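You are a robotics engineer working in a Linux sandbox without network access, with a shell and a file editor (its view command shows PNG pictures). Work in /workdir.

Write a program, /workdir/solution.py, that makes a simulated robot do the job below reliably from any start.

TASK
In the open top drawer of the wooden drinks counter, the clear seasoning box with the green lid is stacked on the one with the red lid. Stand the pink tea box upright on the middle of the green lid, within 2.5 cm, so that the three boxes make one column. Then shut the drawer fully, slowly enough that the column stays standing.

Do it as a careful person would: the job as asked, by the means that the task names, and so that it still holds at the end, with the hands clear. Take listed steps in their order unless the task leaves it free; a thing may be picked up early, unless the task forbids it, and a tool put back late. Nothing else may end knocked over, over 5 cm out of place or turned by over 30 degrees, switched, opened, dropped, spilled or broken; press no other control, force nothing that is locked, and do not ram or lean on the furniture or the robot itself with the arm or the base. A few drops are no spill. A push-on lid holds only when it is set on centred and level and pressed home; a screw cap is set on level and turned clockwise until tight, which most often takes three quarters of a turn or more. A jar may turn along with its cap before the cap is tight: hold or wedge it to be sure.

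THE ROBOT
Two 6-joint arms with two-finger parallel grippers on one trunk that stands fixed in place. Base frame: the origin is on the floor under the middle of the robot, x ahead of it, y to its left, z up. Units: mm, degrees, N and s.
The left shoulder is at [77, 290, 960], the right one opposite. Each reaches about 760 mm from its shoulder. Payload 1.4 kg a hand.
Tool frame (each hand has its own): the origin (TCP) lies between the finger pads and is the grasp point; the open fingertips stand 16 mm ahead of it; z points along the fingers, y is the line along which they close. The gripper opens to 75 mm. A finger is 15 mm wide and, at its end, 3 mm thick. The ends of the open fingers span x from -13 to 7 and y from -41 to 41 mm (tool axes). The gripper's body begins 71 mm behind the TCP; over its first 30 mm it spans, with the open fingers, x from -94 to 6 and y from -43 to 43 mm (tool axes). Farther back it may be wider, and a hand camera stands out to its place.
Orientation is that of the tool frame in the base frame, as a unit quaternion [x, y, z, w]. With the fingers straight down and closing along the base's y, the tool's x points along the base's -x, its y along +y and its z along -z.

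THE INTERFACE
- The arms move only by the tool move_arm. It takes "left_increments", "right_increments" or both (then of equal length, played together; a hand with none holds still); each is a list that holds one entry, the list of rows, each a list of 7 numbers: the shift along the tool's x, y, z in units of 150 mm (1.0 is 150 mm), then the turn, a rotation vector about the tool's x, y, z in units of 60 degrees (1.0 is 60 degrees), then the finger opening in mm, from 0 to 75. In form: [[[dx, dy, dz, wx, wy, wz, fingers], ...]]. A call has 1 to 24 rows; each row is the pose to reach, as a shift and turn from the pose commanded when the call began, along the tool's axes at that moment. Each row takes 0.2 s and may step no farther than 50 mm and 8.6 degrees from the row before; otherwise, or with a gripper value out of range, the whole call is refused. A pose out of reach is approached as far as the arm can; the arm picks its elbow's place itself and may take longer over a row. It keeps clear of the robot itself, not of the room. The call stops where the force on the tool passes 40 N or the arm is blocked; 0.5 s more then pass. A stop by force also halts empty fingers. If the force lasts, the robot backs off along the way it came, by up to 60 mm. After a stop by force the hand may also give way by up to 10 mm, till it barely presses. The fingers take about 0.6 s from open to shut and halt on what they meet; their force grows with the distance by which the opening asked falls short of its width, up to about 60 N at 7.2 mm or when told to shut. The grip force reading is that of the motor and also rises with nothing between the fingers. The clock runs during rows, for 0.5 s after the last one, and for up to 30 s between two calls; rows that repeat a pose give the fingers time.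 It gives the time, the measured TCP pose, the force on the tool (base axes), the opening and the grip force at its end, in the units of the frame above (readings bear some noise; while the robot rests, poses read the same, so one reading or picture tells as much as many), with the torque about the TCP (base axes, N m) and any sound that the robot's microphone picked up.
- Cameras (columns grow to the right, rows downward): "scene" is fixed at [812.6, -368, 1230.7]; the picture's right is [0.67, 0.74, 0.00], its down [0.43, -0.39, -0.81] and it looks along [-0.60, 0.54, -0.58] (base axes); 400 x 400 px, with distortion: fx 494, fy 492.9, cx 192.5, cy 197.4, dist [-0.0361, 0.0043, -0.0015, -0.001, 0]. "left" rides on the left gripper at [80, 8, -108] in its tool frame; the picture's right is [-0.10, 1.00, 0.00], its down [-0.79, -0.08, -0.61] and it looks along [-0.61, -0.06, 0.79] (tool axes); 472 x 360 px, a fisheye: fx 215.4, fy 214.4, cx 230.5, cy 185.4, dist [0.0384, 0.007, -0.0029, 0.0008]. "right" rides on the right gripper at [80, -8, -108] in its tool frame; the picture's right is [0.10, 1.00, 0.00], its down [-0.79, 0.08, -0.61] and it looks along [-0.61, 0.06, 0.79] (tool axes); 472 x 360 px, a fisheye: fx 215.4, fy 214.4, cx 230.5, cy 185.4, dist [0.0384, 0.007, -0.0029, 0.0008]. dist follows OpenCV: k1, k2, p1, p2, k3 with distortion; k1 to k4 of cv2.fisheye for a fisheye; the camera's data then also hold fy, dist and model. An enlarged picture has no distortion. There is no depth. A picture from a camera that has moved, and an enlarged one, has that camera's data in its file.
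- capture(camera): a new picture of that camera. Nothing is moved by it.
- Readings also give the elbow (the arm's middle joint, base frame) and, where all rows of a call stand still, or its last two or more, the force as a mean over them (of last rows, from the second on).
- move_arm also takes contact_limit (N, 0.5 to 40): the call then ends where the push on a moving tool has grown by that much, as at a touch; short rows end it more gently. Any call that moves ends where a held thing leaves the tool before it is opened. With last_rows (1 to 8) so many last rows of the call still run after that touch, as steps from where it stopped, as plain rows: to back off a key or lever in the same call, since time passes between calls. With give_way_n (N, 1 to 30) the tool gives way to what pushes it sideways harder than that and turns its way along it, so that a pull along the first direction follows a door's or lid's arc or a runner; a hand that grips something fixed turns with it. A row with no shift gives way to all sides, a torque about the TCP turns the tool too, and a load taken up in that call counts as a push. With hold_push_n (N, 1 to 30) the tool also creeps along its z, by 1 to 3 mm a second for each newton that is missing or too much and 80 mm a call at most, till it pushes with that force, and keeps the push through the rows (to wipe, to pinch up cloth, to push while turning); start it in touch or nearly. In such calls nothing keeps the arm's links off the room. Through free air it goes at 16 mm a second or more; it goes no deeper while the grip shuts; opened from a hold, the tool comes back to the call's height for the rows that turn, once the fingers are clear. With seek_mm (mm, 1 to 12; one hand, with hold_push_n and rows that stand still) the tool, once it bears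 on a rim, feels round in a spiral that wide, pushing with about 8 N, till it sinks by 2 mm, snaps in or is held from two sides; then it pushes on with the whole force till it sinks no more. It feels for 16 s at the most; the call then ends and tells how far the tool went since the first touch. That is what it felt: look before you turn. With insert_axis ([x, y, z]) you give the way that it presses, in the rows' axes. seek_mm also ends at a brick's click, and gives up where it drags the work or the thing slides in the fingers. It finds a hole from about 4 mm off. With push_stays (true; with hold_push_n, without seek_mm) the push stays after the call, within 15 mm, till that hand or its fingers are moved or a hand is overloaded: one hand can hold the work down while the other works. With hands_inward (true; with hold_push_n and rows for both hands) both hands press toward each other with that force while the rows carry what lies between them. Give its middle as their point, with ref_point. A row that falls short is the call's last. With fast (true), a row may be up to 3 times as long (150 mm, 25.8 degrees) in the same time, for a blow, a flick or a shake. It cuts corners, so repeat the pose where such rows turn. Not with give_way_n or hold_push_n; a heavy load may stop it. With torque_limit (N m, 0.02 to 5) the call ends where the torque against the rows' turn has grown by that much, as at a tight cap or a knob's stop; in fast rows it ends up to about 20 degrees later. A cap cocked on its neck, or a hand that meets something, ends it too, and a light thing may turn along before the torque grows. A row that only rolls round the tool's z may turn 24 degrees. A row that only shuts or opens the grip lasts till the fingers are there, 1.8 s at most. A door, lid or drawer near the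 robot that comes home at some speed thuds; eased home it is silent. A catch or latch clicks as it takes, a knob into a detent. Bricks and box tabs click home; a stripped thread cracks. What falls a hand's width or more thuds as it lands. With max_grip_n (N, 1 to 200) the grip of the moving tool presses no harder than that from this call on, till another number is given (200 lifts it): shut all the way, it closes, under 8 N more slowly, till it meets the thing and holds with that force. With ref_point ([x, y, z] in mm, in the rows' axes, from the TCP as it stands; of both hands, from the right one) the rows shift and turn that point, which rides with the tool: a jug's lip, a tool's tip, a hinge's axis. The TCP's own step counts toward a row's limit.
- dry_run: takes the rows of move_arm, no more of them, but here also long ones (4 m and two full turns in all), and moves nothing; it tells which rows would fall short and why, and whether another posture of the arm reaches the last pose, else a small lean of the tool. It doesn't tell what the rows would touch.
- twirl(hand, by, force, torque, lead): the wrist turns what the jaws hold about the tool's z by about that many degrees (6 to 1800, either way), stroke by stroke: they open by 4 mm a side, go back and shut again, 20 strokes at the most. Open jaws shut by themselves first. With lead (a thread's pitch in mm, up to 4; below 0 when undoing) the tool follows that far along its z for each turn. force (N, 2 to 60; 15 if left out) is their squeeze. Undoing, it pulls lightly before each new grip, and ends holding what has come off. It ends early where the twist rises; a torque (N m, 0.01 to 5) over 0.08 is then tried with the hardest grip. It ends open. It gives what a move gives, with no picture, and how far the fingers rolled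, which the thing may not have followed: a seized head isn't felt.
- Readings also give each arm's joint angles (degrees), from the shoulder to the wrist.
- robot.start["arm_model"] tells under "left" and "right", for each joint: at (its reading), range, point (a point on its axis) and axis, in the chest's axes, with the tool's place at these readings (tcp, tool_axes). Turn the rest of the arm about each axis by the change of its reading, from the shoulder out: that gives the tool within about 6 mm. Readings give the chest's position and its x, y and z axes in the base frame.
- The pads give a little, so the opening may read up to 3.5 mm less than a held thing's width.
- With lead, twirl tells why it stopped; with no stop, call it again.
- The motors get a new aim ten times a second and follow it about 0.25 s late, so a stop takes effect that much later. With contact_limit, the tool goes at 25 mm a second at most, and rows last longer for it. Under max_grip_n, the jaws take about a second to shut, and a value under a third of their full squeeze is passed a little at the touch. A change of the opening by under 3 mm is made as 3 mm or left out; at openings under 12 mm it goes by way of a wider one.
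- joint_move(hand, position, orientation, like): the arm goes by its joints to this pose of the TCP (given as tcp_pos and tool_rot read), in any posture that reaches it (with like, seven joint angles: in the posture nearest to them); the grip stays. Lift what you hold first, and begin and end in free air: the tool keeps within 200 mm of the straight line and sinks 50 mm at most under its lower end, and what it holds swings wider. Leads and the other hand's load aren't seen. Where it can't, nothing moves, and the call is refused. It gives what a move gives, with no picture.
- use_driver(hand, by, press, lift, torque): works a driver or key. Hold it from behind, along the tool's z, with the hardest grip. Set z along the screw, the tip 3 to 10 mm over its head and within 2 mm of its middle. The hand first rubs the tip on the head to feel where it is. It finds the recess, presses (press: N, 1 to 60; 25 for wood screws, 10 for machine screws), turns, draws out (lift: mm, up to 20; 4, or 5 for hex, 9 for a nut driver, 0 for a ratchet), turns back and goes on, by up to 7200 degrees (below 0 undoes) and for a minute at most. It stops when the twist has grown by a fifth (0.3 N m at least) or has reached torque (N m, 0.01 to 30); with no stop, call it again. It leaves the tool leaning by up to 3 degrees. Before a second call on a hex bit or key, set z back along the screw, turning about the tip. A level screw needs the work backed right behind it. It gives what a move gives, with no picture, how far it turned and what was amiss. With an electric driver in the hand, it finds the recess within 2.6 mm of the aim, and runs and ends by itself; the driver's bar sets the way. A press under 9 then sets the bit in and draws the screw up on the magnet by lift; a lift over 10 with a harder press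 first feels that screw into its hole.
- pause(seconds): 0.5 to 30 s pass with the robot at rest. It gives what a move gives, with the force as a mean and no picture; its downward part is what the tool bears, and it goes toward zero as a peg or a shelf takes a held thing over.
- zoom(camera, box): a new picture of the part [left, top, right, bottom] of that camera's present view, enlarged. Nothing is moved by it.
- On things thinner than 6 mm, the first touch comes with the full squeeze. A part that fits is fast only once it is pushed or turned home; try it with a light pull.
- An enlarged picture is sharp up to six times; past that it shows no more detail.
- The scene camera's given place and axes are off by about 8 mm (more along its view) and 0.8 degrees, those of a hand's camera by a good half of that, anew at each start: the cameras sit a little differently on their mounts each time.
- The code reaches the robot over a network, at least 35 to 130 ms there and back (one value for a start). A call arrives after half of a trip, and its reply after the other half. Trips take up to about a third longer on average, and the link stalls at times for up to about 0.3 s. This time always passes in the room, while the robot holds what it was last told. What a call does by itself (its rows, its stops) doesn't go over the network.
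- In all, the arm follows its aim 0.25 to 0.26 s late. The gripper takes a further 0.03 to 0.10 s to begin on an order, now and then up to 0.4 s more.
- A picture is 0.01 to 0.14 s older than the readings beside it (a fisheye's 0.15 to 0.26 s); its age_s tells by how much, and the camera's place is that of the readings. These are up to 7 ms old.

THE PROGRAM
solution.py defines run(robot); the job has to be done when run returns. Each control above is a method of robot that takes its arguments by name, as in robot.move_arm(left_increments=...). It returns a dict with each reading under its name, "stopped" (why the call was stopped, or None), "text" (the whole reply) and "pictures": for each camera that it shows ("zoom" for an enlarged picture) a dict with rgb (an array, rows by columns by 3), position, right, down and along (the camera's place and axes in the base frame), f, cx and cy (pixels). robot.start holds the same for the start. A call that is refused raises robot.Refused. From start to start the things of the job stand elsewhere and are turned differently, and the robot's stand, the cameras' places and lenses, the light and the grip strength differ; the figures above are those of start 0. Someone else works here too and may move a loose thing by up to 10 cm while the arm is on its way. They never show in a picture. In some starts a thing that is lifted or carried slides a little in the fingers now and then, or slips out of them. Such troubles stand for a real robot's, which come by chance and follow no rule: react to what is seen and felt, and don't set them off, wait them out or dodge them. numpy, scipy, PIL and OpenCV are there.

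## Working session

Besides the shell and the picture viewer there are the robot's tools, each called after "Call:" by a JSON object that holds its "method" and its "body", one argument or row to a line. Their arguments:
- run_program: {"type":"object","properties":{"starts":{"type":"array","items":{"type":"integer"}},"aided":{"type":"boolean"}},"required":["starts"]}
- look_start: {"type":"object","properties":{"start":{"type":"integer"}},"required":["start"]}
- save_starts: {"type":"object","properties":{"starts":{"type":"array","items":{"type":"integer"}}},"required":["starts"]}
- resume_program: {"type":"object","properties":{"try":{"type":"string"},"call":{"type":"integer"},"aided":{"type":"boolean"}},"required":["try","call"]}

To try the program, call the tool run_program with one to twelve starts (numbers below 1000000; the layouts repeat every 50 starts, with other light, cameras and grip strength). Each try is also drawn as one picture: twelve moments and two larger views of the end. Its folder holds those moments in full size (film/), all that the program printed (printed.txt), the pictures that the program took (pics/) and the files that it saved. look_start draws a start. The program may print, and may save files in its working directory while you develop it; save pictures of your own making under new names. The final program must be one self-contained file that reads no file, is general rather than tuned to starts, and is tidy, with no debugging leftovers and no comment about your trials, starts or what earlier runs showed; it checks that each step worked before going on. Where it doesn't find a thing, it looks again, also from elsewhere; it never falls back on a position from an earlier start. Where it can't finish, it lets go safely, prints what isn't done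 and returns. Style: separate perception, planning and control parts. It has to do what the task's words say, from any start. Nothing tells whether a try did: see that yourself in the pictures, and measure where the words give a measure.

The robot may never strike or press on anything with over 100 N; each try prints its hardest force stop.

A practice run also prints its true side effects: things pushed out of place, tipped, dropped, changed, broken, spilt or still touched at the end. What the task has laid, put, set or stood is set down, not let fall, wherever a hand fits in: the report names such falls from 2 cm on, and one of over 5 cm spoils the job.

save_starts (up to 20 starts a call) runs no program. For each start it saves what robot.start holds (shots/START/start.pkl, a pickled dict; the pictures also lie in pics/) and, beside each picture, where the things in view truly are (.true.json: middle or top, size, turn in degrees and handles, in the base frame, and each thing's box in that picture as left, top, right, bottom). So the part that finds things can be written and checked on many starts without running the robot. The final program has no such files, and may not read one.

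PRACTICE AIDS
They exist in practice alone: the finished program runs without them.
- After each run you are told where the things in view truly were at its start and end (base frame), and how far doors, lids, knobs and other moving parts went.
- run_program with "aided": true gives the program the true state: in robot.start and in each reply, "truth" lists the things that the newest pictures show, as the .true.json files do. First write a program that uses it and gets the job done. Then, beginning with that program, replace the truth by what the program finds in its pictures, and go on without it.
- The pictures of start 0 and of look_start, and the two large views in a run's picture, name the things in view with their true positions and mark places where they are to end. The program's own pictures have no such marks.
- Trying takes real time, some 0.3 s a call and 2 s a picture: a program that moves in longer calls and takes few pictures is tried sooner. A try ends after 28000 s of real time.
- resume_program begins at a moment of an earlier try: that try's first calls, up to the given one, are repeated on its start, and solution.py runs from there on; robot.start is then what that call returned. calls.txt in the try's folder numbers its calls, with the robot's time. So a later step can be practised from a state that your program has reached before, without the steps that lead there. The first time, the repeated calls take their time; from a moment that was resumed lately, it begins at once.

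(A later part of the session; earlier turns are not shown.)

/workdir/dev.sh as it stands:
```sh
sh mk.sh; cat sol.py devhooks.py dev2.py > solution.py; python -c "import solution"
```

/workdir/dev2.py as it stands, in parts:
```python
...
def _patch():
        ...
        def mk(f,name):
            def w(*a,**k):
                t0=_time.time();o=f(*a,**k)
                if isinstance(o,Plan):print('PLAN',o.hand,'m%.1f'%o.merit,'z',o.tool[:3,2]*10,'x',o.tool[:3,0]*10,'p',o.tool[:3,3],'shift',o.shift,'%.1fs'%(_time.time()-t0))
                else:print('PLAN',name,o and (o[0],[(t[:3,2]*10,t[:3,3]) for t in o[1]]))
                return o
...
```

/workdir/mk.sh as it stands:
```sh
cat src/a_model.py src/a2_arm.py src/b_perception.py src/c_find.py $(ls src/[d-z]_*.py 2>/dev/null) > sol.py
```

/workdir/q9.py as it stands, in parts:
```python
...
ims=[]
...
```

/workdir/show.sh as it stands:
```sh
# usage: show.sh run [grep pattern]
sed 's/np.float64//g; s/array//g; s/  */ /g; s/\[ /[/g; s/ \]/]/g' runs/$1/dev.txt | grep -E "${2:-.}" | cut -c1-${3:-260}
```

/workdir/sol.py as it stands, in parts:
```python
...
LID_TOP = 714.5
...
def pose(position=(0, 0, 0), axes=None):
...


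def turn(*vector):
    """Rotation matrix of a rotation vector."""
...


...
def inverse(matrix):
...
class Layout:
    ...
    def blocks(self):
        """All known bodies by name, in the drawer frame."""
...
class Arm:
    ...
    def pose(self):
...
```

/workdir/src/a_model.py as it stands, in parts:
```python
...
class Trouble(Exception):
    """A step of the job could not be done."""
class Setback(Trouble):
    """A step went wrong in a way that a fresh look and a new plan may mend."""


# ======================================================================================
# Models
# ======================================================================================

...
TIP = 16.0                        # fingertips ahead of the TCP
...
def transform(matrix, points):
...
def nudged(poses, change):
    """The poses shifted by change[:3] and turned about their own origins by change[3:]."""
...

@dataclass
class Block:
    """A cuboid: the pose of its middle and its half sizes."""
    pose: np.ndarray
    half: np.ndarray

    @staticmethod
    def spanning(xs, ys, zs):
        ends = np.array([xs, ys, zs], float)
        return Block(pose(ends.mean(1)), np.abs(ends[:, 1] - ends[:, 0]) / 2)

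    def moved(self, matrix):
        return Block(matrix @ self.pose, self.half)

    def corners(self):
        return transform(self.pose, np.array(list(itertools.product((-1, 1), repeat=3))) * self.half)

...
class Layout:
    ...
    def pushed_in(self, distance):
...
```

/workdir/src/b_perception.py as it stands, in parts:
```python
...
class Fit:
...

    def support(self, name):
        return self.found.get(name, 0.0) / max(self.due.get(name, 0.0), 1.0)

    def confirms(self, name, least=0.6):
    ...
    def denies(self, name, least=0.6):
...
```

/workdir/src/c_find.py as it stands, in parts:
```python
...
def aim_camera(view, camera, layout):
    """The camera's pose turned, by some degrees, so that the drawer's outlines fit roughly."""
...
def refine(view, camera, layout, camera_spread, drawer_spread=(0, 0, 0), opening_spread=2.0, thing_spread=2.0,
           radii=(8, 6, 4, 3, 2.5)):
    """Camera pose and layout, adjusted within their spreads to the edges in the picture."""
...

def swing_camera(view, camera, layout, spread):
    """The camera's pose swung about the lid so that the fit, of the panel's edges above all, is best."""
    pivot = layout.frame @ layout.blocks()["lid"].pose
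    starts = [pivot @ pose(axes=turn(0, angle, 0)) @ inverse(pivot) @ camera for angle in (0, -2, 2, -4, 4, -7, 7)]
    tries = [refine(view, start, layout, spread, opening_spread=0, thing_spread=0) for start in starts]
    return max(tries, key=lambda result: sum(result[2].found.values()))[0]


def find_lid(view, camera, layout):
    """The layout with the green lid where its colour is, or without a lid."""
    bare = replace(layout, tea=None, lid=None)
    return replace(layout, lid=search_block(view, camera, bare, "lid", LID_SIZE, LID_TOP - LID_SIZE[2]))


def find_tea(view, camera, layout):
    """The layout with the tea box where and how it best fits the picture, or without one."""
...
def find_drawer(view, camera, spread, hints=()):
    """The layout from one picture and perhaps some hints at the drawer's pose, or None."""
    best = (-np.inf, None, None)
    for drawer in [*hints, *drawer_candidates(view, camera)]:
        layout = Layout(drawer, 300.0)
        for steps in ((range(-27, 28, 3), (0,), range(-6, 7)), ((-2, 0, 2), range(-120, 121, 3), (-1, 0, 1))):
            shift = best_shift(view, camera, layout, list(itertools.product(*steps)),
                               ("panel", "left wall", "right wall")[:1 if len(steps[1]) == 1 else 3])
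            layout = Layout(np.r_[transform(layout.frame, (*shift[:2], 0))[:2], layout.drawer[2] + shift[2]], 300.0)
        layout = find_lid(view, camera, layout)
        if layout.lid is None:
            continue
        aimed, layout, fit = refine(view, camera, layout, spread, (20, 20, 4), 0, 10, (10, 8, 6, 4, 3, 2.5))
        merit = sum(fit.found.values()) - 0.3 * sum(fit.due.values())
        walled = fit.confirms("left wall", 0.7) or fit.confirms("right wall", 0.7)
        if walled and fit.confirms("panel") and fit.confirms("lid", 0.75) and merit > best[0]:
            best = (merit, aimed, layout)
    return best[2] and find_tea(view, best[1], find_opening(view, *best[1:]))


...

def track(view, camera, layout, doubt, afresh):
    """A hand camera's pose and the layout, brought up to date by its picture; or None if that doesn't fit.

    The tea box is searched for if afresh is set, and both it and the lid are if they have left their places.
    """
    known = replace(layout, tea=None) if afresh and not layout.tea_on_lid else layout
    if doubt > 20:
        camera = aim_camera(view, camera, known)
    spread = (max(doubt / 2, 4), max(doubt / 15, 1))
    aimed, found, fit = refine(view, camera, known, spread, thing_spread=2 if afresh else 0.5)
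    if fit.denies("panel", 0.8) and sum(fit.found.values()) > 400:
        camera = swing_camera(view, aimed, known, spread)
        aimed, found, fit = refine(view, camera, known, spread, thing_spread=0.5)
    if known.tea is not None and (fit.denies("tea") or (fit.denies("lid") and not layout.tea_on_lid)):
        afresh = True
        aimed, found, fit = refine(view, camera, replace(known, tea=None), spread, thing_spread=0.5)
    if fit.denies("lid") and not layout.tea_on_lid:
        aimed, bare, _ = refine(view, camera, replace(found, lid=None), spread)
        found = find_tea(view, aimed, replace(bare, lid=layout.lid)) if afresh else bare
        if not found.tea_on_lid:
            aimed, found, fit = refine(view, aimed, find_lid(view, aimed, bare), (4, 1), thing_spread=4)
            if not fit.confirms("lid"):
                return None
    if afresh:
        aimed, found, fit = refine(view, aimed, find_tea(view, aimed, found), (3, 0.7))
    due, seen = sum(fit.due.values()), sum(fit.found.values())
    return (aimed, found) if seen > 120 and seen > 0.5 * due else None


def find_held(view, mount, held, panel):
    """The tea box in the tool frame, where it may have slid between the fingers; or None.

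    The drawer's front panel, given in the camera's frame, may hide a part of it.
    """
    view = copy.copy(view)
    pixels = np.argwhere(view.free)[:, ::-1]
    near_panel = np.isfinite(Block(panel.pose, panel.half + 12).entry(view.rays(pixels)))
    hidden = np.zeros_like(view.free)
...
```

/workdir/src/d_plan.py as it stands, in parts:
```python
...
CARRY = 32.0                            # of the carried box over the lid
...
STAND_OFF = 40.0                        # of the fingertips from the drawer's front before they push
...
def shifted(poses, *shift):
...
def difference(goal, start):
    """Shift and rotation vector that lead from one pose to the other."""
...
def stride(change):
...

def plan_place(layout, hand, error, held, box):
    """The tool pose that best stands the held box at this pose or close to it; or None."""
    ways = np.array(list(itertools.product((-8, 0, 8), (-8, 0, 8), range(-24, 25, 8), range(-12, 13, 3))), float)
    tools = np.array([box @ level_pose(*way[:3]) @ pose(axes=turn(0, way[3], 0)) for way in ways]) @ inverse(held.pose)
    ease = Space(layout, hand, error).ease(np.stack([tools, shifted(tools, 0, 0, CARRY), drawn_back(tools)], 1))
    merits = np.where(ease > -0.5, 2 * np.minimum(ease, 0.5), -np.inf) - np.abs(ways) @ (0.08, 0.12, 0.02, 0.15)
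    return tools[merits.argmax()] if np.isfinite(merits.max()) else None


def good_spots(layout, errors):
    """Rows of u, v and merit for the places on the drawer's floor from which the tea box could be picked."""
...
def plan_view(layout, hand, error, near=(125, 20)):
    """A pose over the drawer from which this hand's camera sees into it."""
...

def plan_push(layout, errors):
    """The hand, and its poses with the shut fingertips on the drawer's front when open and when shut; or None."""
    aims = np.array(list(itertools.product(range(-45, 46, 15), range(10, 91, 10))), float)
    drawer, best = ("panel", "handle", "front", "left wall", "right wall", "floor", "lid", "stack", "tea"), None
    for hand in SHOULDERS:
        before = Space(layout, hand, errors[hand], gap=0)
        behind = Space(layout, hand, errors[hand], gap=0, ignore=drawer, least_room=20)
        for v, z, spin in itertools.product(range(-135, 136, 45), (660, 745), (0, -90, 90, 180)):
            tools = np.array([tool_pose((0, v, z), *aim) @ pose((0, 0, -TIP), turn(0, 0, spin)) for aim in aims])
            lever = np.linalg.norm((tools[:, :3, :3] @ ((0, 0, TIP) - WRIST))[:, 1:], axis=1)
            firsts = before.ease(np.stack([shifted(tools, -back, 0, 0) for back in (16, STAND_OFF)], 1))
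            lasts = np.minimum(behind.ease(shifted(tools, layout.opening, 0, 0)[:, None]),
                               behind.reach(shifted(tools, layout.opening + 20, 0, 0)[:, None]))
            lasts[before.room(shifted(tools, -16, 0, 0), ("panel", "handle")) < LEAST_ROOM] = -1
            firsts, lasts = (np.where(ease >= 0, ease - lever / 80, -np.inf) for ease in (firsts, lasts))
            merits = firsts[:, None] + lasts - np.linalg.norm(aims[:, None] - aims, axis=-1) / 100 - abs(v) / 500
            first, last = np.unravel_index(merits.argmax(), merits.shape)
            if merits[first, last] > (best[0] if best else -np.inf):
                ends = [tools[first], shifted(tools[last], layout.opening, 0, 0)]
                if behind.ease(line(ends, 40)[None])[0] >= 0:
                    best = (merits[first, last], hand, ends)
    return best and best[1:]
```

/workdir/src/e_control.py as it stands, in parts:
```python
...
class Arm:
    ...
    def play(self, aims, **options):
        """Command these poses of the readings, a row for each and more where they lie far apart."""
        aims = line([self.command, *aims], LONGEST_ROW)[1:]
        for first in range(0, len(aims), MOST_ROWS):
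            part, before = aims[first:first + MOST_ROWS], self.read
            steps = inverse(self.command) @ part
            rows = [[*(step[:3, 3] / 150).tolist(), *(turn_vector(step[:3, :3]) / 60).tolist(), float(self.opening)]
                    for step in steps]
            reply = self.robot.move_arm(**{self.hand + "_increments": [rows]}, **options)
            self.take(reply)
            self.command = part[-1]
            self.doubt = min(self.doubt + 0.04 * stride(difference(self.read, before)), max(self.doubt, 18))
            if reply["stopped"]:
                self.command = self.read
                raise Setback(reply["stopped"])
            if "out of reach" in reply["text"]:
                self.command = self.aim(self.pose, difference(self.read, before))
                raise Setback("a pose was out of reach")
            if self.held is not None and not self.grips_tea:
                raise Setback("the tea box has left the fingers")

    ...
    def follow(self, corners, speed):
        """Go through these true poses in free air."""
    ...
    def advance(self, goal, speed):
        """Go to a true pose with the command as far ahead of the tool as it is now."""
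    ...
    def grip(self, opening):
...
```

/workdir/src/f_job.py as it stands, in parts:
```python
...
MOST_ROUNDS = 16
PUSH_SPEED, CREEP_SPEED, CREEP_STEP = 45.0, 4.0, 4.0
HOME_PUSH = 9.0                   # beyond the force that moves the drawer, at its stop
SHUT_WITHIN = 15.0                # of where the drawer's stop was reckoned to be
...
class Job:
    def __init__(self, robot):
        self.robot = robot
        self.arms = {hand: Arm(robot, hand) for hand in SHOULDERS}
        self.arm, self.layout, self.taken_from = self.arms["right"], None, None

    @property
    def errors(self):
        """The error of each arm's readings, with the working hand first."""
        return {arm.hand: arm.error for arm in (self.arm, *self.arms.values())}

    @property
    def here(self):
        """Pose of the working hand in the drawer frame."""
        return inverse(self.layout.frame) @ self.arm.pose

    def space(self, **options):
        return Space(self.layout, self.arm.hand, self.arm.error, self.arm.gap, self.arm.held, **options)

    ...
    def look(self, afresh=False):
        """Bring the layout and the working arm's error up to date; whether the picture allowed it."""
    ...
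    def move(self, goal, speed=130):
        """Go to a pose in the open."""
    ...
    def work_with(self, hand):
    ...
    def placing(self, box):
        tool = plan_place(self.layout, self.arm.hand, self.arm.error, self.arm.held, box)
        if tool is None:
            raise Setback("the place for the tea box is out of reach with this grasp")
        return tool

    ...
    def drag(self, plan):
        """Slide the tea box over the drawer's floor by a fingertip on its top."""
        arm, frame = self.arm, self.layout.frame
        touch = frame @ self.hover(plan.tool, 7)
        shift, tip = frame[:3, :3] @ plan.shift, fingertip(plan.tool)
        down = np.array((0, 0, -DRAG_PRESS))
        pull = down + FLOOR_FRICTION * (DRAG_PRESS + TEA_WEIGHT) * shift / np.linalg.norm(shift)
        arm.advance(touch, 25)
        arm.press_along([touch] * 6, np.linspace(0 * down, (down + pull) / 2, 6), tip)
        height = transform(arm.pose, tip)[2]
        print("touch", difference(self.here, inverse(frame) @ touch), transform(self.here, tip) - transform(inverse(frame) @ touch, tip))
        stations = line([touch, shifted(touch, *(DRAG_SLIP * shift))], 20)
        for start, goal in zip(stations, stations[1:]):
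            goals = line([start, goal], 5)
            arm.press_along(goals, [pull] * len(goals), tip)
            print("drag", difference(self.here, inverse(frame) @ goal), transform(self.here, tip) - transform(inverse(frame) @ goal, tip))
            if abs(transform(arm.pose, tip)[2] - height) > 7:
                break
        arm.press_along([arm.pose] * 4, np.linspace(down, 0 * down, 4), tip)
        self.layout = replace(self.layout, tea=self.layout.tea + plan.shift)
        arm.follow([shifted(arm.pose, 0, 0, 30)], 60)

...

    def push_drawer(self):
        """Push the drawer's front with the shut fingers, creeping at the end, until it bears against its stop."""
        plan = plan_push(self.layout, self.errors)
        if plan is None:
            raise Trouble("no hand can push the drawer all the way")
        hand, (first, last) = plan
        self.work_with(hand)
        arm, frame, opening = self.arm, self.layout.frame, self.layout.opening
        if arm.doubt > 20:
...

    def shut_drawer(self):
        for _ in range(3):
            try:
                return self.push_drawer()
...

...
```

```bash
cd /workdir && python q9.py 014_start17:32 015_start10:26 015_start18:94 015_start18:96; sh show.sh 014_start17 "LOOK|PLAN|Try" 250 | sed -n 8,26p;  sh show.sh 015_start10 "LOOK|PLAN|Try" 250 | sed -n 8,16p
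```

```text
014_start17:32 err [-4.7  5.6 -6.9 -1.5  2.2  1.4] -> [-4.7  5.6 -6.9 -1.5  2.2  1.4] doubt 3.983798805058352
015_start10:26 err [ 4.8 -3.5 -2.7 -1.   1.9 -4.9] -> [ 4.8 -3.5 -2.7 -1.   1.9 -4.9] doubt 11.471772331353325
015_start18:94 err [-6.3 -4.8 -6.5  0.5  1.3 -1.1] -> [-8.3 -1.3 -3.5  0.5  1.4 -0.2] doubt 7.011105906906775
015_start18:96 err [-10.4  -3.3  -4.7   0.8   1.1  -0.7] -> [-12.1   1.5  -0.    0.7   1.4  -0.4] doubt 7.841818630328112
PLAN left m-0.2 z [6.7 0. -7.4] x [-7.4 0. -6.7] p [-32. 0. 11.5] shift None 0.1s
LOOK #26 ok d30 err [-1. 6.4 -5.1 -1. 2.2 3.4] at [108.2 40.7 878.9] lid [131.7 -74.8 -0.] op297 tea [236.5 84.5 -4.9] 574.0 TRUE (([237.6, 85. , 611.]), -4, 0) pa0.98/201 le1.00/317 ri0.56/296 wo0.63/276 li0.99/216 te0.77/230 
PLAN left m-0.1 z [6.7 0. -7.4] x [-7.4 0. -6.7] p [-32. 0. 11.5] shift None 0.1s
LOOK #28 ok d10 err [-4.8 5.7 -7.2 -1.7 2. 2.4] at [196.5 84.4 740.1] lid [131.8 -74.8 -0.] op298 tea [236.3 84.3 -4.7] 574.0 TRUE (([237.6, 85. , 611.]), -4, 0) wo1.00/136 li1.00/131 te0.81/301 
LOOK #30 ok d4 err [-4.7 5.6 -6.9 -1.5 2.2 1.4] at [204.7 84.9 705.7] lid [131.8 -74.7 -0.] op298 tea [236. 84. -4.4] 574.0 TRUE (([237.6, 85. , 611.]), -4, 0) wo0.90/71 li0.89/107 te0.79/358 
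LOOK #32 FAIL d4 err [-4.7 5.6 -6.9 -1.5 2.2 1.4] at [203. 86.3 681.7] lid [131.8 -74.7 -0.] op298 tea [236. 84. -4.4] 574.0 TRUE (([237.6, 85. , 611.]), -4, 0) wo1.00/58 
LOOK #37 FAIL d8 err [-4.7 5.6 -6.9 -1.5 2.2 1.4] at [200.8 87.5 650.2] lid [131.8 -74.7 -0.] op298 tea None 574.0 TRUE (([229.6, 89. , 633.]), -4, 1) wo1.00/42 li0.71/40 ('HELD', ([-10.2, 0.4, 33.1]), 'box', ([230.2, 85.9, 632.]), ([0.2, -0.7, -4.6]
Trying again: no clear way for the hand.
LOOK #39 FAIL d8 err [-4.7 5.6 -6.9 -1.5 2.2 1.4] at [200.8 87.6 650.3] lid [131.8 -74.7 -0.] op298 tea None 574.0 TRUE (([229.6, 89. , 633.]), -4, 1) wo1.00/42 li0.71/40 ('HELD', ([-10.3, 0.4, 33.3]), 'box', ([230.4, 85.9, 632.]), ([0.4, -0.6, -4.6]
LOOK #41 FAIL d9 err [-4.7 5.6 -6.9 -1.5 2.2 1.4] at [202.6 92.2 652.2] lid [131.8 -74.7 -0.] op298 tea None 574.0 TRUE (([228.6, 88. , 634.]), -12, 3) wo0.92/40 li1.00/48 ('HELD', ([-10.3, 0.3, 34.1]), 'box', ([231.7, 86.5, 632.5]), ([0.7, 1.3, -12.
LOOK #49 ok d18 err [-1.7 6.2 -5.4 -0.9 2.2 3.3] at [113.7 34.6 886.4] lid [131.4 -74.8 -0.] op297 tea [237.8 83.9 -10.7] 574.0 TRUE (([238.6, 83. , 611.]), -12, 0) pa1.00/110 le1.00/286 ri0.58/298 wo0.59/292 li0.99/219 te0.80/231 
PLAN left m-0.6 z [6.7 0. -7.4] x [-7.4 0. -6.7] p [-24. 0. 11.5] shift None 0.1s
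LOOK #51 ok d11 err [-5.5 6.4 -6.9 -1.5 2. 2.4] at [195.8 83. 725.2] lid [131.5 -74.8 -0.] op298 tea [237.5 83.6 -10.6] 574.0 TRUE (([238.6, 83. , 611.]), -12, 0) wo1.00/121 li0.98/157 te0.84/336 
LOOK #53 ok d4 err [-6.3 6. -6.5 -1.4 2.1 1.9] at [212. 87.7 703.4] lid [131.5 -74.8 -0.] op298 tea [237.2 83.4 -11.] 574.0 TRUE (([238.6, 83. , 611.]), -12, 0) wo0.98/72 li0.94/113 te0.77/358 
LOOK #55 ok d4 err [-7. 8. -6.6 -1.3 1.8 2.] at [212.2 88.9 681.8] lid [90.1 -5.6 -0.9] op298 tea [237.2 84.6 -11.3] 574.0 TRUE (([238.6, 83. , 611.]), -12, 0) wo0.94/57 li1.00/87 te0.84/489 
LOOK #60 FAIL d7 err [-7. 8. -6.6 -1.3 1.8 2.] at [211.1 90.2 653.4] lid [90.1 -5.6 -0.9] op298 tea None 574.0 TRUE (([233.6, 86. , 637.]), -11, 2) wo1.00/38 li0.00/27 ('HELD', ([-6.1, 0.2, 28.5]), 'box', ([234.2, 85.9, 636.2]), ([-0.3, 0.7, -11.5]))
Trying again: stopped in row 6 (left hand): the held thing left the tool; the commanded pose is now the measured one.
LOOK #65 ok d18 err [0.2 6.6 -5.1 -0.9 1.8 3.4] at [101.9 31. 888.1] lid [132.2 -75.1 -0.] op299 tea [200.4 73.3 -17.2] 574.0 TRUE (([200.6, 73. , 611.]), -17, 0) pa1.00/20 le1.00/321 ri0.64/274 wo0.69/322 li1.00/225 te0.92/239 
PLAN left m-0.5 z [6.7 0. -7.4] x [-7.4 0. -6.7] p [-24. 0. 11.5] shift None 0.1s
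PLAN right m-0.5 z [7.1 0. -7.1] x [-7.1 0. -7.1] p [-24. 0. 11.5] shift None 0.8s
LOOK #24 ok d30 err [4.8 -3.5 -2.7 -1. 1.9 -4.9] at [81.3 12.4 883.8] lid [133.1 -75.8 -0.4] op301 tea [226.2 38.5 4.6] 574.0 TRUE (([225. , 38.9, 611.]), 4, 0) pa0.98/732 le1.00/314 ri0.97/308 wo0.63/273 li1.00/209 te0.91/210 
PLAN right m-0.4 z [7.1 0. -7.1] x [-7.1 0. -7.1] p [-24. 0. 11.5] shift None 0.8s
LOOK #26 FAIL d11 err [4.8 -3.5 -2.7 -1. 1.9 -4.9] at [201.5 34.4 710.] lid [133.1 -75.8 -0.4] op301 tea [226.2 38.5 4.6] 574.0 TRUE (([225. , 38.9, 611.]), 4, 0) wo0.32/94 li0.60/165 
LOOK #28 ok d12 err [4.2 -6. -6.8 0.3 4.2 -4.1] at [200.8 34.4 699.3] lid [133. -75.8 -0.4] op300 tea [226.6 38.7 4.4] 574.0 TRUE (([225. , 38.9, 611.]), 4, 0) wo0.95/72 li0.78/194 te0.88/417 
LOOK #30 ok d4 err [4.6 -6.9 -7.5 1.2 4.1 -3.8] at [204.2 36.1 682.4] lid [133. -75.7 -0.4] op301 tea [226.5 38.4 4.] 574.0 TRUE (([225. , 38.9, 611.]), 4, 0) wo1.00/60 li0.87/87 te0.90/489 
LOOK #35 FAIL d7 err [4.6 -6.9 -7.5 1.2 4.1 -3.8] at [198.9 35.5 649.9] lid [133. -75.7 -0.4] op301 tea None 574.0 TRUE (([217.3, 39.6, 636.]), 4, 1) wo0.94/44 li1.00/48 ('HELD', ([-7.7, -0. , 23.7]), 'box', ([220.8, 37. , 638.2]), ([0.8, -3.6, 3.8])
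LOOK #37 ok d11 err [3.6 -7.2 -10.3 0.7 3.7 -3.8] at [191.2 34.6 743.8] lid [133. -75.7 -0.4] op301 tea None 574.0 TRUE (([210.2, 36.8, 732.]), 2, 4) wo1.00/173 li1.00/218 ('HELD', ([-6. , 0.3, 25.6]), 'box', ([212.4, 35.5, 728.4]), ([-0.2, 5.2, 1.3]
LOOK #39 ok d7 err [0.4 -5.5 -7.5 0.8 3.6 -3.3] at [100.7 39.6 792.3] lid [133.1 -75.6 -0.4] op301 tea None 574.0 TRUE (([121.1, 39.6, 779.]), 0, 5) pa0.00/242 le1.00/287 ri0.54/187 wo1.00/204 li1.00/121 ('HELD', ([1.9, 0.8, 49.1]), 'box', ([130.5, 4
```

View /workdir/m.png

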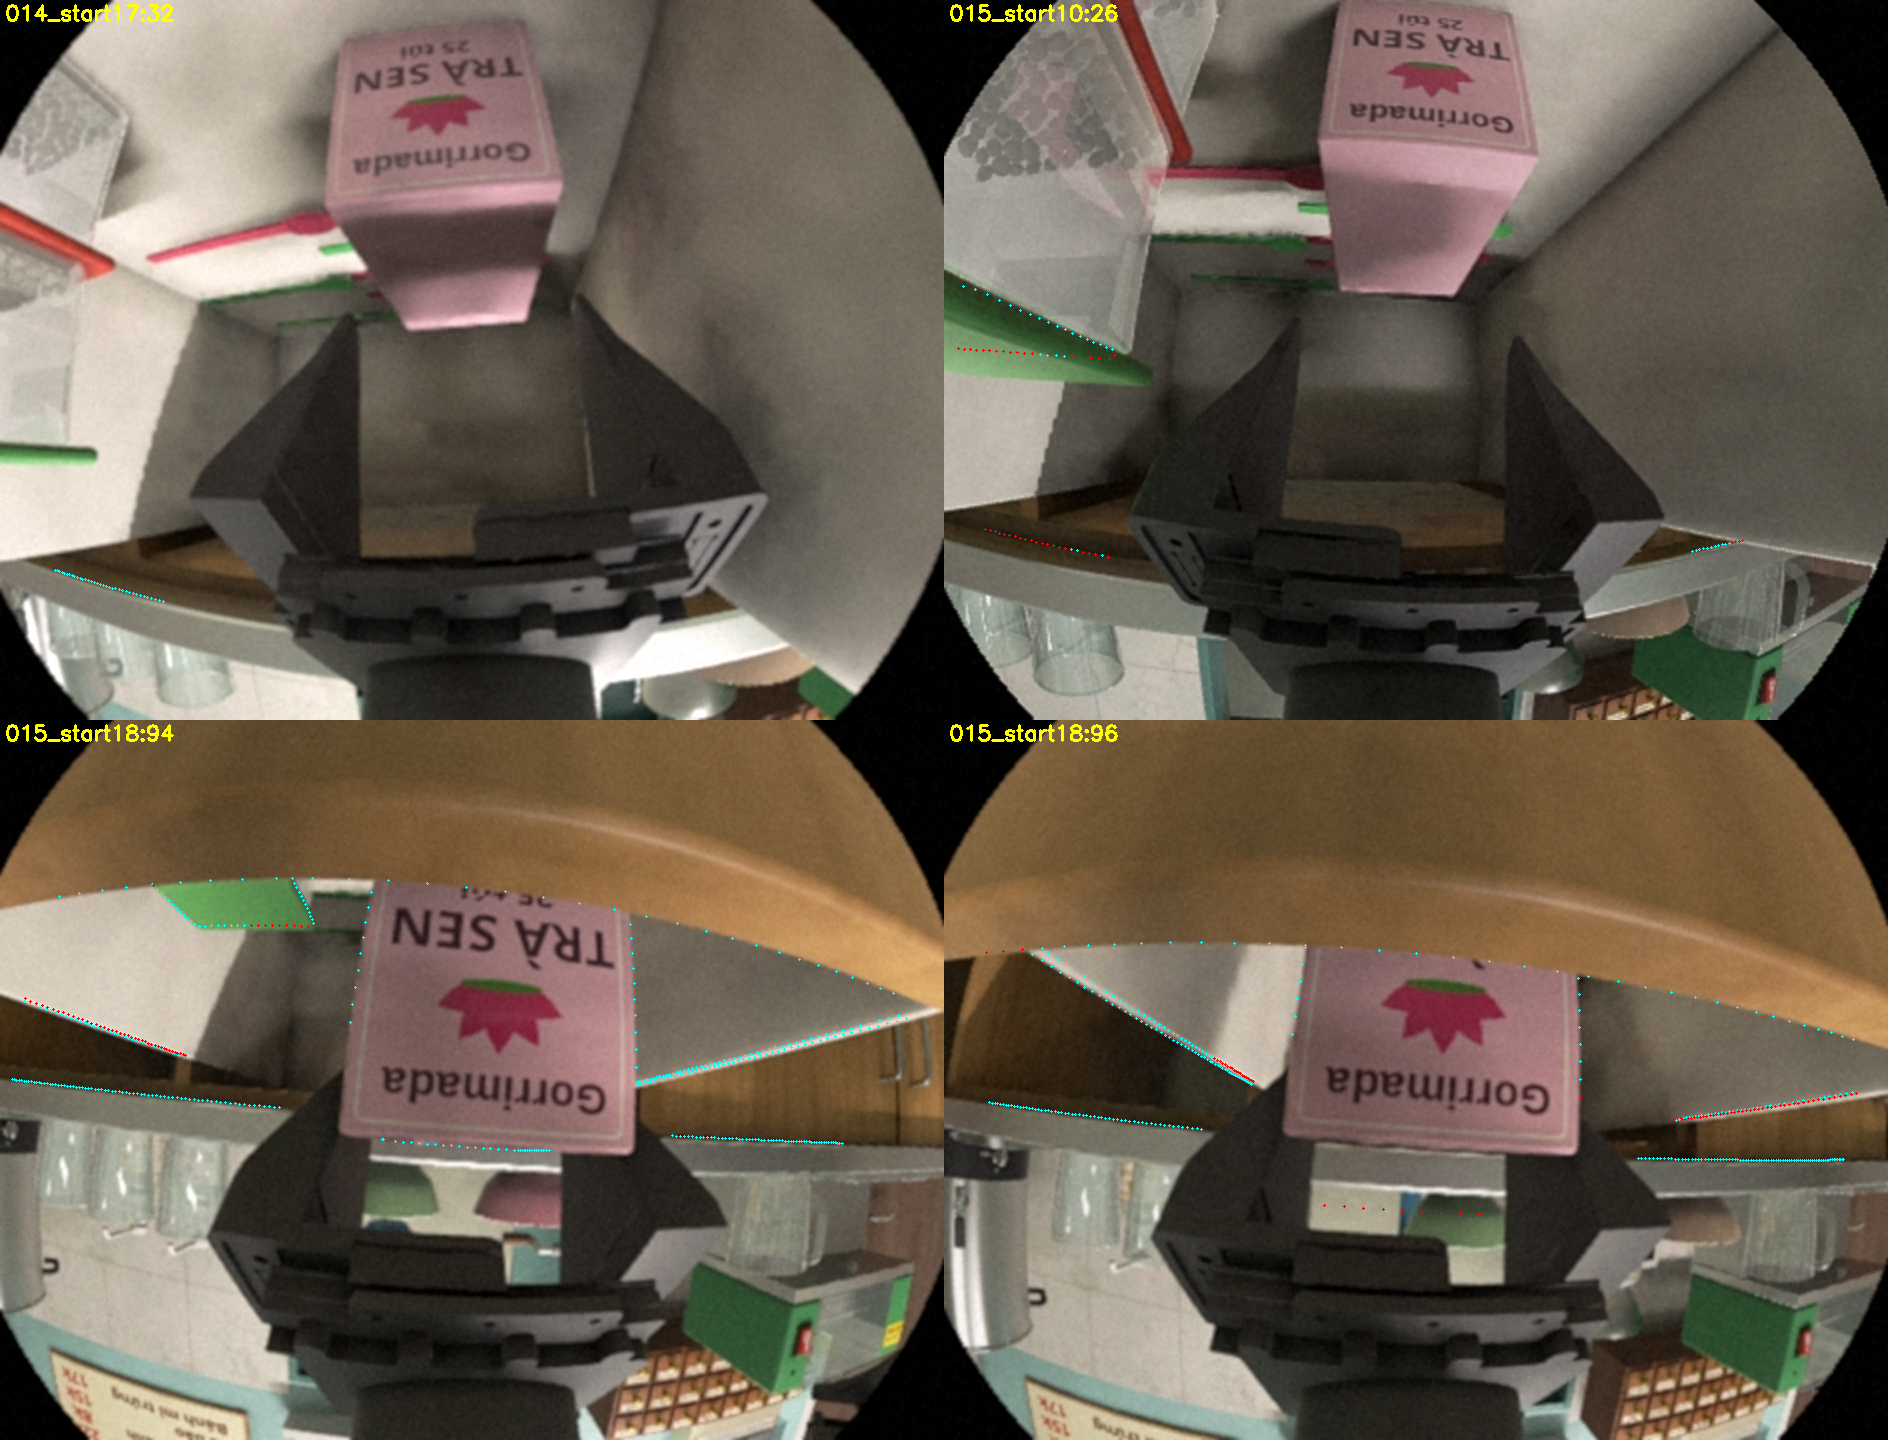

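```bash
cd /workdir && python - <<'E'
def sub(f,a,b):
    s=open(f).read();assert s.count(a)==1,(f,a,s.count(a));open(f,'w').write(s.replace(a,b))
s=open('src/c_find.py').read()
i=s.index('def swing_camera');j=s.index('def find_lid')
s=s[:i]+'''def settle(view, camera, layout, spread, thing_spread):
    """Like refine, with a wider search where that fits badly, and with care for the panel's parallel edges."""
    def best(tries):
        return max(tries, key=lambda result: result[2].total)

    aimed, found, fit = result = refine(view, camera, layout, spread, thing_spread=thing_spread)
    if fit.denies("tea") or fit.denies("lid"):
        aimed, found, fit = result = best([result, refine(view, camera, layout, spread, thing_spread=thing_spread,
                                                          radii=(18, 14, 10, 8, 6, 4, 3, 2.5))])
    if fit.denies("panel", 0.8) and fit.total > 400:
        pivot = layout.frame @ layout.blocks()["lid"].pose
        swung = [pivot @ pose(axes=turn(0, angle, 0)) @ inverse(pivot) @ aimed for angle in (0, -2, 2, -4, 4, -7, 7)]
        aimed = best([refine(view, start, layout, spread, opening_spread=0, thing_spread=0) for start in swung])[0]
        result = refine(view, aimed, layout, spread, thing_spread=0.5)
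    return result


'''+s[j:]
i=s.index('def track');j=s.index('def find_held')
s=s[:i]+'''def track(view, camera, layout, doubt, afresh):
    """A hand camera's pose and the layout, brought up to date by its picture; or None if that doesn't fit.

    The tea box is searched for if afresh is set, and both it and the lid are if they have left their places.
    """
    def lid_gone(fit):
        return fit.denies("lid") and not layout.tea_on_lid and camera[2, 3] > LID_TOP + 70

    known = replace(layout, tea=None) if afresh and not layout.tea_on_lid else layout
    if doubt > 20:
        camera = aim_camera(view, camera, known)
    spread = (max(doubt / 2, 4), max(doubt / 15, 1))
    aimed, found, fit = settle(view, camera, known, spread, 2 if afresh else 0.5)
    if known.tea is not None and (fit.denies("tea") or lid_gone(fit)):
        afresh = True
        aimed, found, fit = refine(view, camera, replace(known, tea=None), spread, thing_spread=0.5)
    if lid_gone(fit):
        aimed, bare, _ = refine(view, camera, replace(found, lid=None), spread)
        found = find_tea(view, aimed, replace(bare, lid=layout.lid)) if afresh else bare
        if not found.tea_on_lid:
            aimed, found, fit = refine(view, aimed, find_lid(view, aimed, bare), (4, 1), thing_spread=4)
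            if not fit.confirms("lid"):
                return None
    if afresh:
        aimed, found, fit = refine(view, aimed, find_tea(view, aimed, found), (3, 0.7))
    return (aimed, found) if fit.total > max(120, 0.5 * sum(fit.due.values())) else None


'''+s[j:]
s=s.replace("merit = sum(fit.found.values()) - 0.3","merit = fit.total - 0.3")
open('src/c_find.py','w').write(s)
sub('src/b_perception.py','''    def support(self, name):''','''    @property
    def total(self):
        return sum(self.found.values())

    def support(self, name):''')

sub('src/d_plan.py','''def plan_place(layout, hand, error, held, box):
    """The tool pose that best stands the held box at this pose or close to it; or None."""''','''def plan_place(layout, hand, error, held, box, here):
    """The tool pose that best stands the held box at this pose or close to it; or None.

    A pose over which the hand hovers already is preferred.
    """''')
sub('src/d_plan.py','''    return tools[merits.argmax()] if np.isfinite(merits.max()) else None


def good''','''    merits -= [0.06 * min(stride(difference(shifted(tool, 0, 0, CARRY), here)), 20) for tool in tools]
    return tools[merits.argmax()] if np.isfinite(merits.max()) else None


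def good''')
sub('src/f_job.py',"self.arm.held, box)\n","self.arm.held, box, self.here)\n")
E
sh mk.sh; time python q8.py > /tmp/after.txt; cut -c1-200 /tmp/after.txt
```

```text
015_start1 #25 ok  e [-7.  -6.2  0.5] lid [132.5 -75.1  -0.4] op 301 wo0.99/119 li0.97/146 te0.88/396 1.3s
015_start10 #41 FAIL HELD e [-4.  -1.8  2.8] lid [133.1 -75.6  -0.4] op 301 pa0.51/224 0.3s
015_start2 #9 ok  e [-10.6  16.8   0.5] lid [130.6 -74.1   0.1] op 301 wo1.00/62 li1.00/57 te1.00/360 1.4s
015_start26 #9 ok  e [ -7.  -14.6   0.5] lid [122.1 -79.5  -0.9] op 294 wo1.00/51 li1.00/207 te0.83/424 1.5s
015_start26 #11 ok afresh e [-1.9  0.7  0.5] lid [130.1 -75.5   0.1] op 300 pa1.00/55 le1.00/390 ri0.98/322 wo0.65/303 li1.00/228 te0.97/247 3.5s
015_start26 #27 ok afresh e [ 1.6 -0.4  0.5] lid [133.6 -75.6   0.1] op 303 pa0.98/471 le0.97/350 ri0.99/320 wo0.62/271 li1.00/214 te0.85/230 3.7s
015_start26 #42 ok afresh e [-11.1  -0.    0.5] lid [120.8 -75.6   0.1] op 291 pa0.24/680 le1.00/330 ri0.99/317 wo0.62/278 li1.00/213 te0.89/232 1.7s
015_start26 #74 ok afresh e [-10.4  -0.9  -3. ] lid [120.9 -76.1  -0.6] op 289 pa0.00/521 le1.00/282 ri0.93/313 wo0.62/280 li0.96/69 te0.92/314 1.5s
015_start5 #7 ok  e [-6.   7.2  0.5] lid [133.4 -75.7  -0.2] op 300 pa1.00/156 ri0.49/245 li1.00/88 te0.88/305 1.5s
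298 looks
real	0m51.939s
user	1m39.694s
sys	0m1.279s
```

```bash
cd /workdir && python - <<'E'
def sub(f,a,b):
    s=open(f).read();assert s.count(a)==1,(f,a,s.count(a));open(f,'w').write(s.replace(a,b))
sub('src/a_model.py','''a new plan may mend."""
''','''a new plan may mend."""


class Stop(Setback):
    """The robot broke a move off."""
''')
sub('src/e_control.py','raise Setback(reply["stopped"])','raise Stop(reply["stopped"])')
sub('src/d_plan.py','''def plan_push(layout, errors):
    """The hand, and its poses with the shut fingertips on the drawer's front when open and when shut; or None."""''','''@dataclass
class Push:
    """A hand and its poses, with the shut fingertips on the drawer's front, before and after it is shut."""
    hand: str
    first: np.ndarray
    last: np.ndarray
    length: float

    def at(self, depth):
        part = np.clip(depth / max(self.length, 1), 0, 1)
        between = nudged(self.first, part * difference(self.last, self.first))
        return shifted(between, depth - part * self.length, 0, 0)


def plan_push(layout, errors):
    """The push that shuts the drawer with the most room and reach to spare, or None."""''')
sub('src/d_plan.py','''                    best = (merits[first, last], hand, ends)
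    return best and best[1:]''','''                    best = (merits[first, last], Push(hand, *ends, layout.opening))
    return best and best[1]''')
s=open('src/f_job.py').read()
i=s.index('    def push_drawer');j=s.index('    def shut_drawer')
s=s[:i]+'''    @property
    def tip_depth(self):
        return transform(self.here, (0, 0, TIP))[0]

    @property
    def push_force(self):
        return -self.arm.force @ self.layout.frame[:3, 0]

    def run_drawer_in(self, push):
        """Push the drawer till it is nearly shut; the force with which it runs."""
        forces = []
        for _ in range(25):
            step = min(push.length - CREEP_ZONE - self.tip_depth, 40)
            if step < 5:
                return np.median(forces[-4:]) if len(forces) > 1 else RUNNING_FORCE
            self.arm.advance(self.layout.frame @ push.at(self.tip_depth + step), PUSH_SPEED)
            forces.append(self.push_force)
            print("push", round(self.tip_depth, 1), "F", self.arm.force @ self.layout.frame[:3, :3])
            if self.push_force > JAM_FORCE:
                break
        raise Setback("the drawer does not run in")

    def creep_to_stop(self, push, running_force):
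        """Ease the drawer on, a small step at a time, till it bears against something; how deep that is."""
        for _ in range(70):
            before = self.tip_depth
            try:
                self.arm.play([shifted(self.arm.command, *(CREEP_STEP * self.layout.frame[:3, 0]))] * 2)
            except Stop:
                return before
            stalled = self.tip_depth - before < 0.4 * CREEP_STEP
            print("push", round(self.tip_depth, 1), "F", self.arm.force @ self.layout.frame[:3, :3])
            if self.push_force > running_force + HOME_PUSH * (1 if stalled else 1.7):
                return self.tip_depth
            if self.tip_depth > push.length + 2 * SHUT_WITHIN:
                break
        raise Trouble("the drawer's stop was not felt")

    def push_drawer(self):
        """Push the drawer's front with the shut fingers until the drawer bears against its stop."""
        push = plan_push(self.layout, self.errors)
        if push is None:
            raise Trouble("no hand can push the drawer all the way")
        self.work_with(push.hand)
        arm, frame, depth = self.arm, self.layout.frame, 0.0
        if arm.doubt > 20:
            self.move(plan_view(self.layout, arm.hand, arm.error))
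            self.look()
        arm.grip(0)
        self.move(push.at(-STAND_OFF))
        try:
            arm.advance(frame @ push.at(-15), PUSH_SPEED)
            depth = self.creep_to_stop(push, self.run_drawer_in(push))
        finally:
            depth = np.clip(max(depth, self.tip_depth), 0, push.length)
            self.layout = self.layout.pushed_in(depth)
            arm.follow([frame @ push.at(depth - 80)], 80)
        if self.layout.opening > SHUT_WITHIN:
            raise Setback(f"the drawer stopped {self.layout.opening:.0f} mm short of shut")

'''+s[j:]
s=s.replace('''PUSH_SPEED, CREEP_SPEED, CREEP_STEP = 45.0, 4.0, 4.0
''','''PUSH_SPEED, CREEP_ZONE, CREEP_STEP = 45.0, 20.0, 2.0
RUNNING_FORCE, JAM_FORCE = 12.0, 30.0
''')
s=s.replace('''        print("touch", difference(self.here, inverse(frame) @ touch), transform(self.here, tip) - transform(inverse(frame) @ touch, tip))
''','').replace('''            print("drag", difference(self.here, inverse(frame) @ goal), transform(self.here, tip) - transform(inverse(frame) @ goal, tip))
''','')
open('src/f_job.py','w').write(s)
sub('dev2.py',"o and (o[0],[(t[:3,2]*10,t[:3,3]) for t in o[1]])","o and (o.hand,[(t[:3,2]*10,t[:3,3]) for t in (o.first,o.last)])")
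E
sh dev.sh
```

```text
(no output)
```

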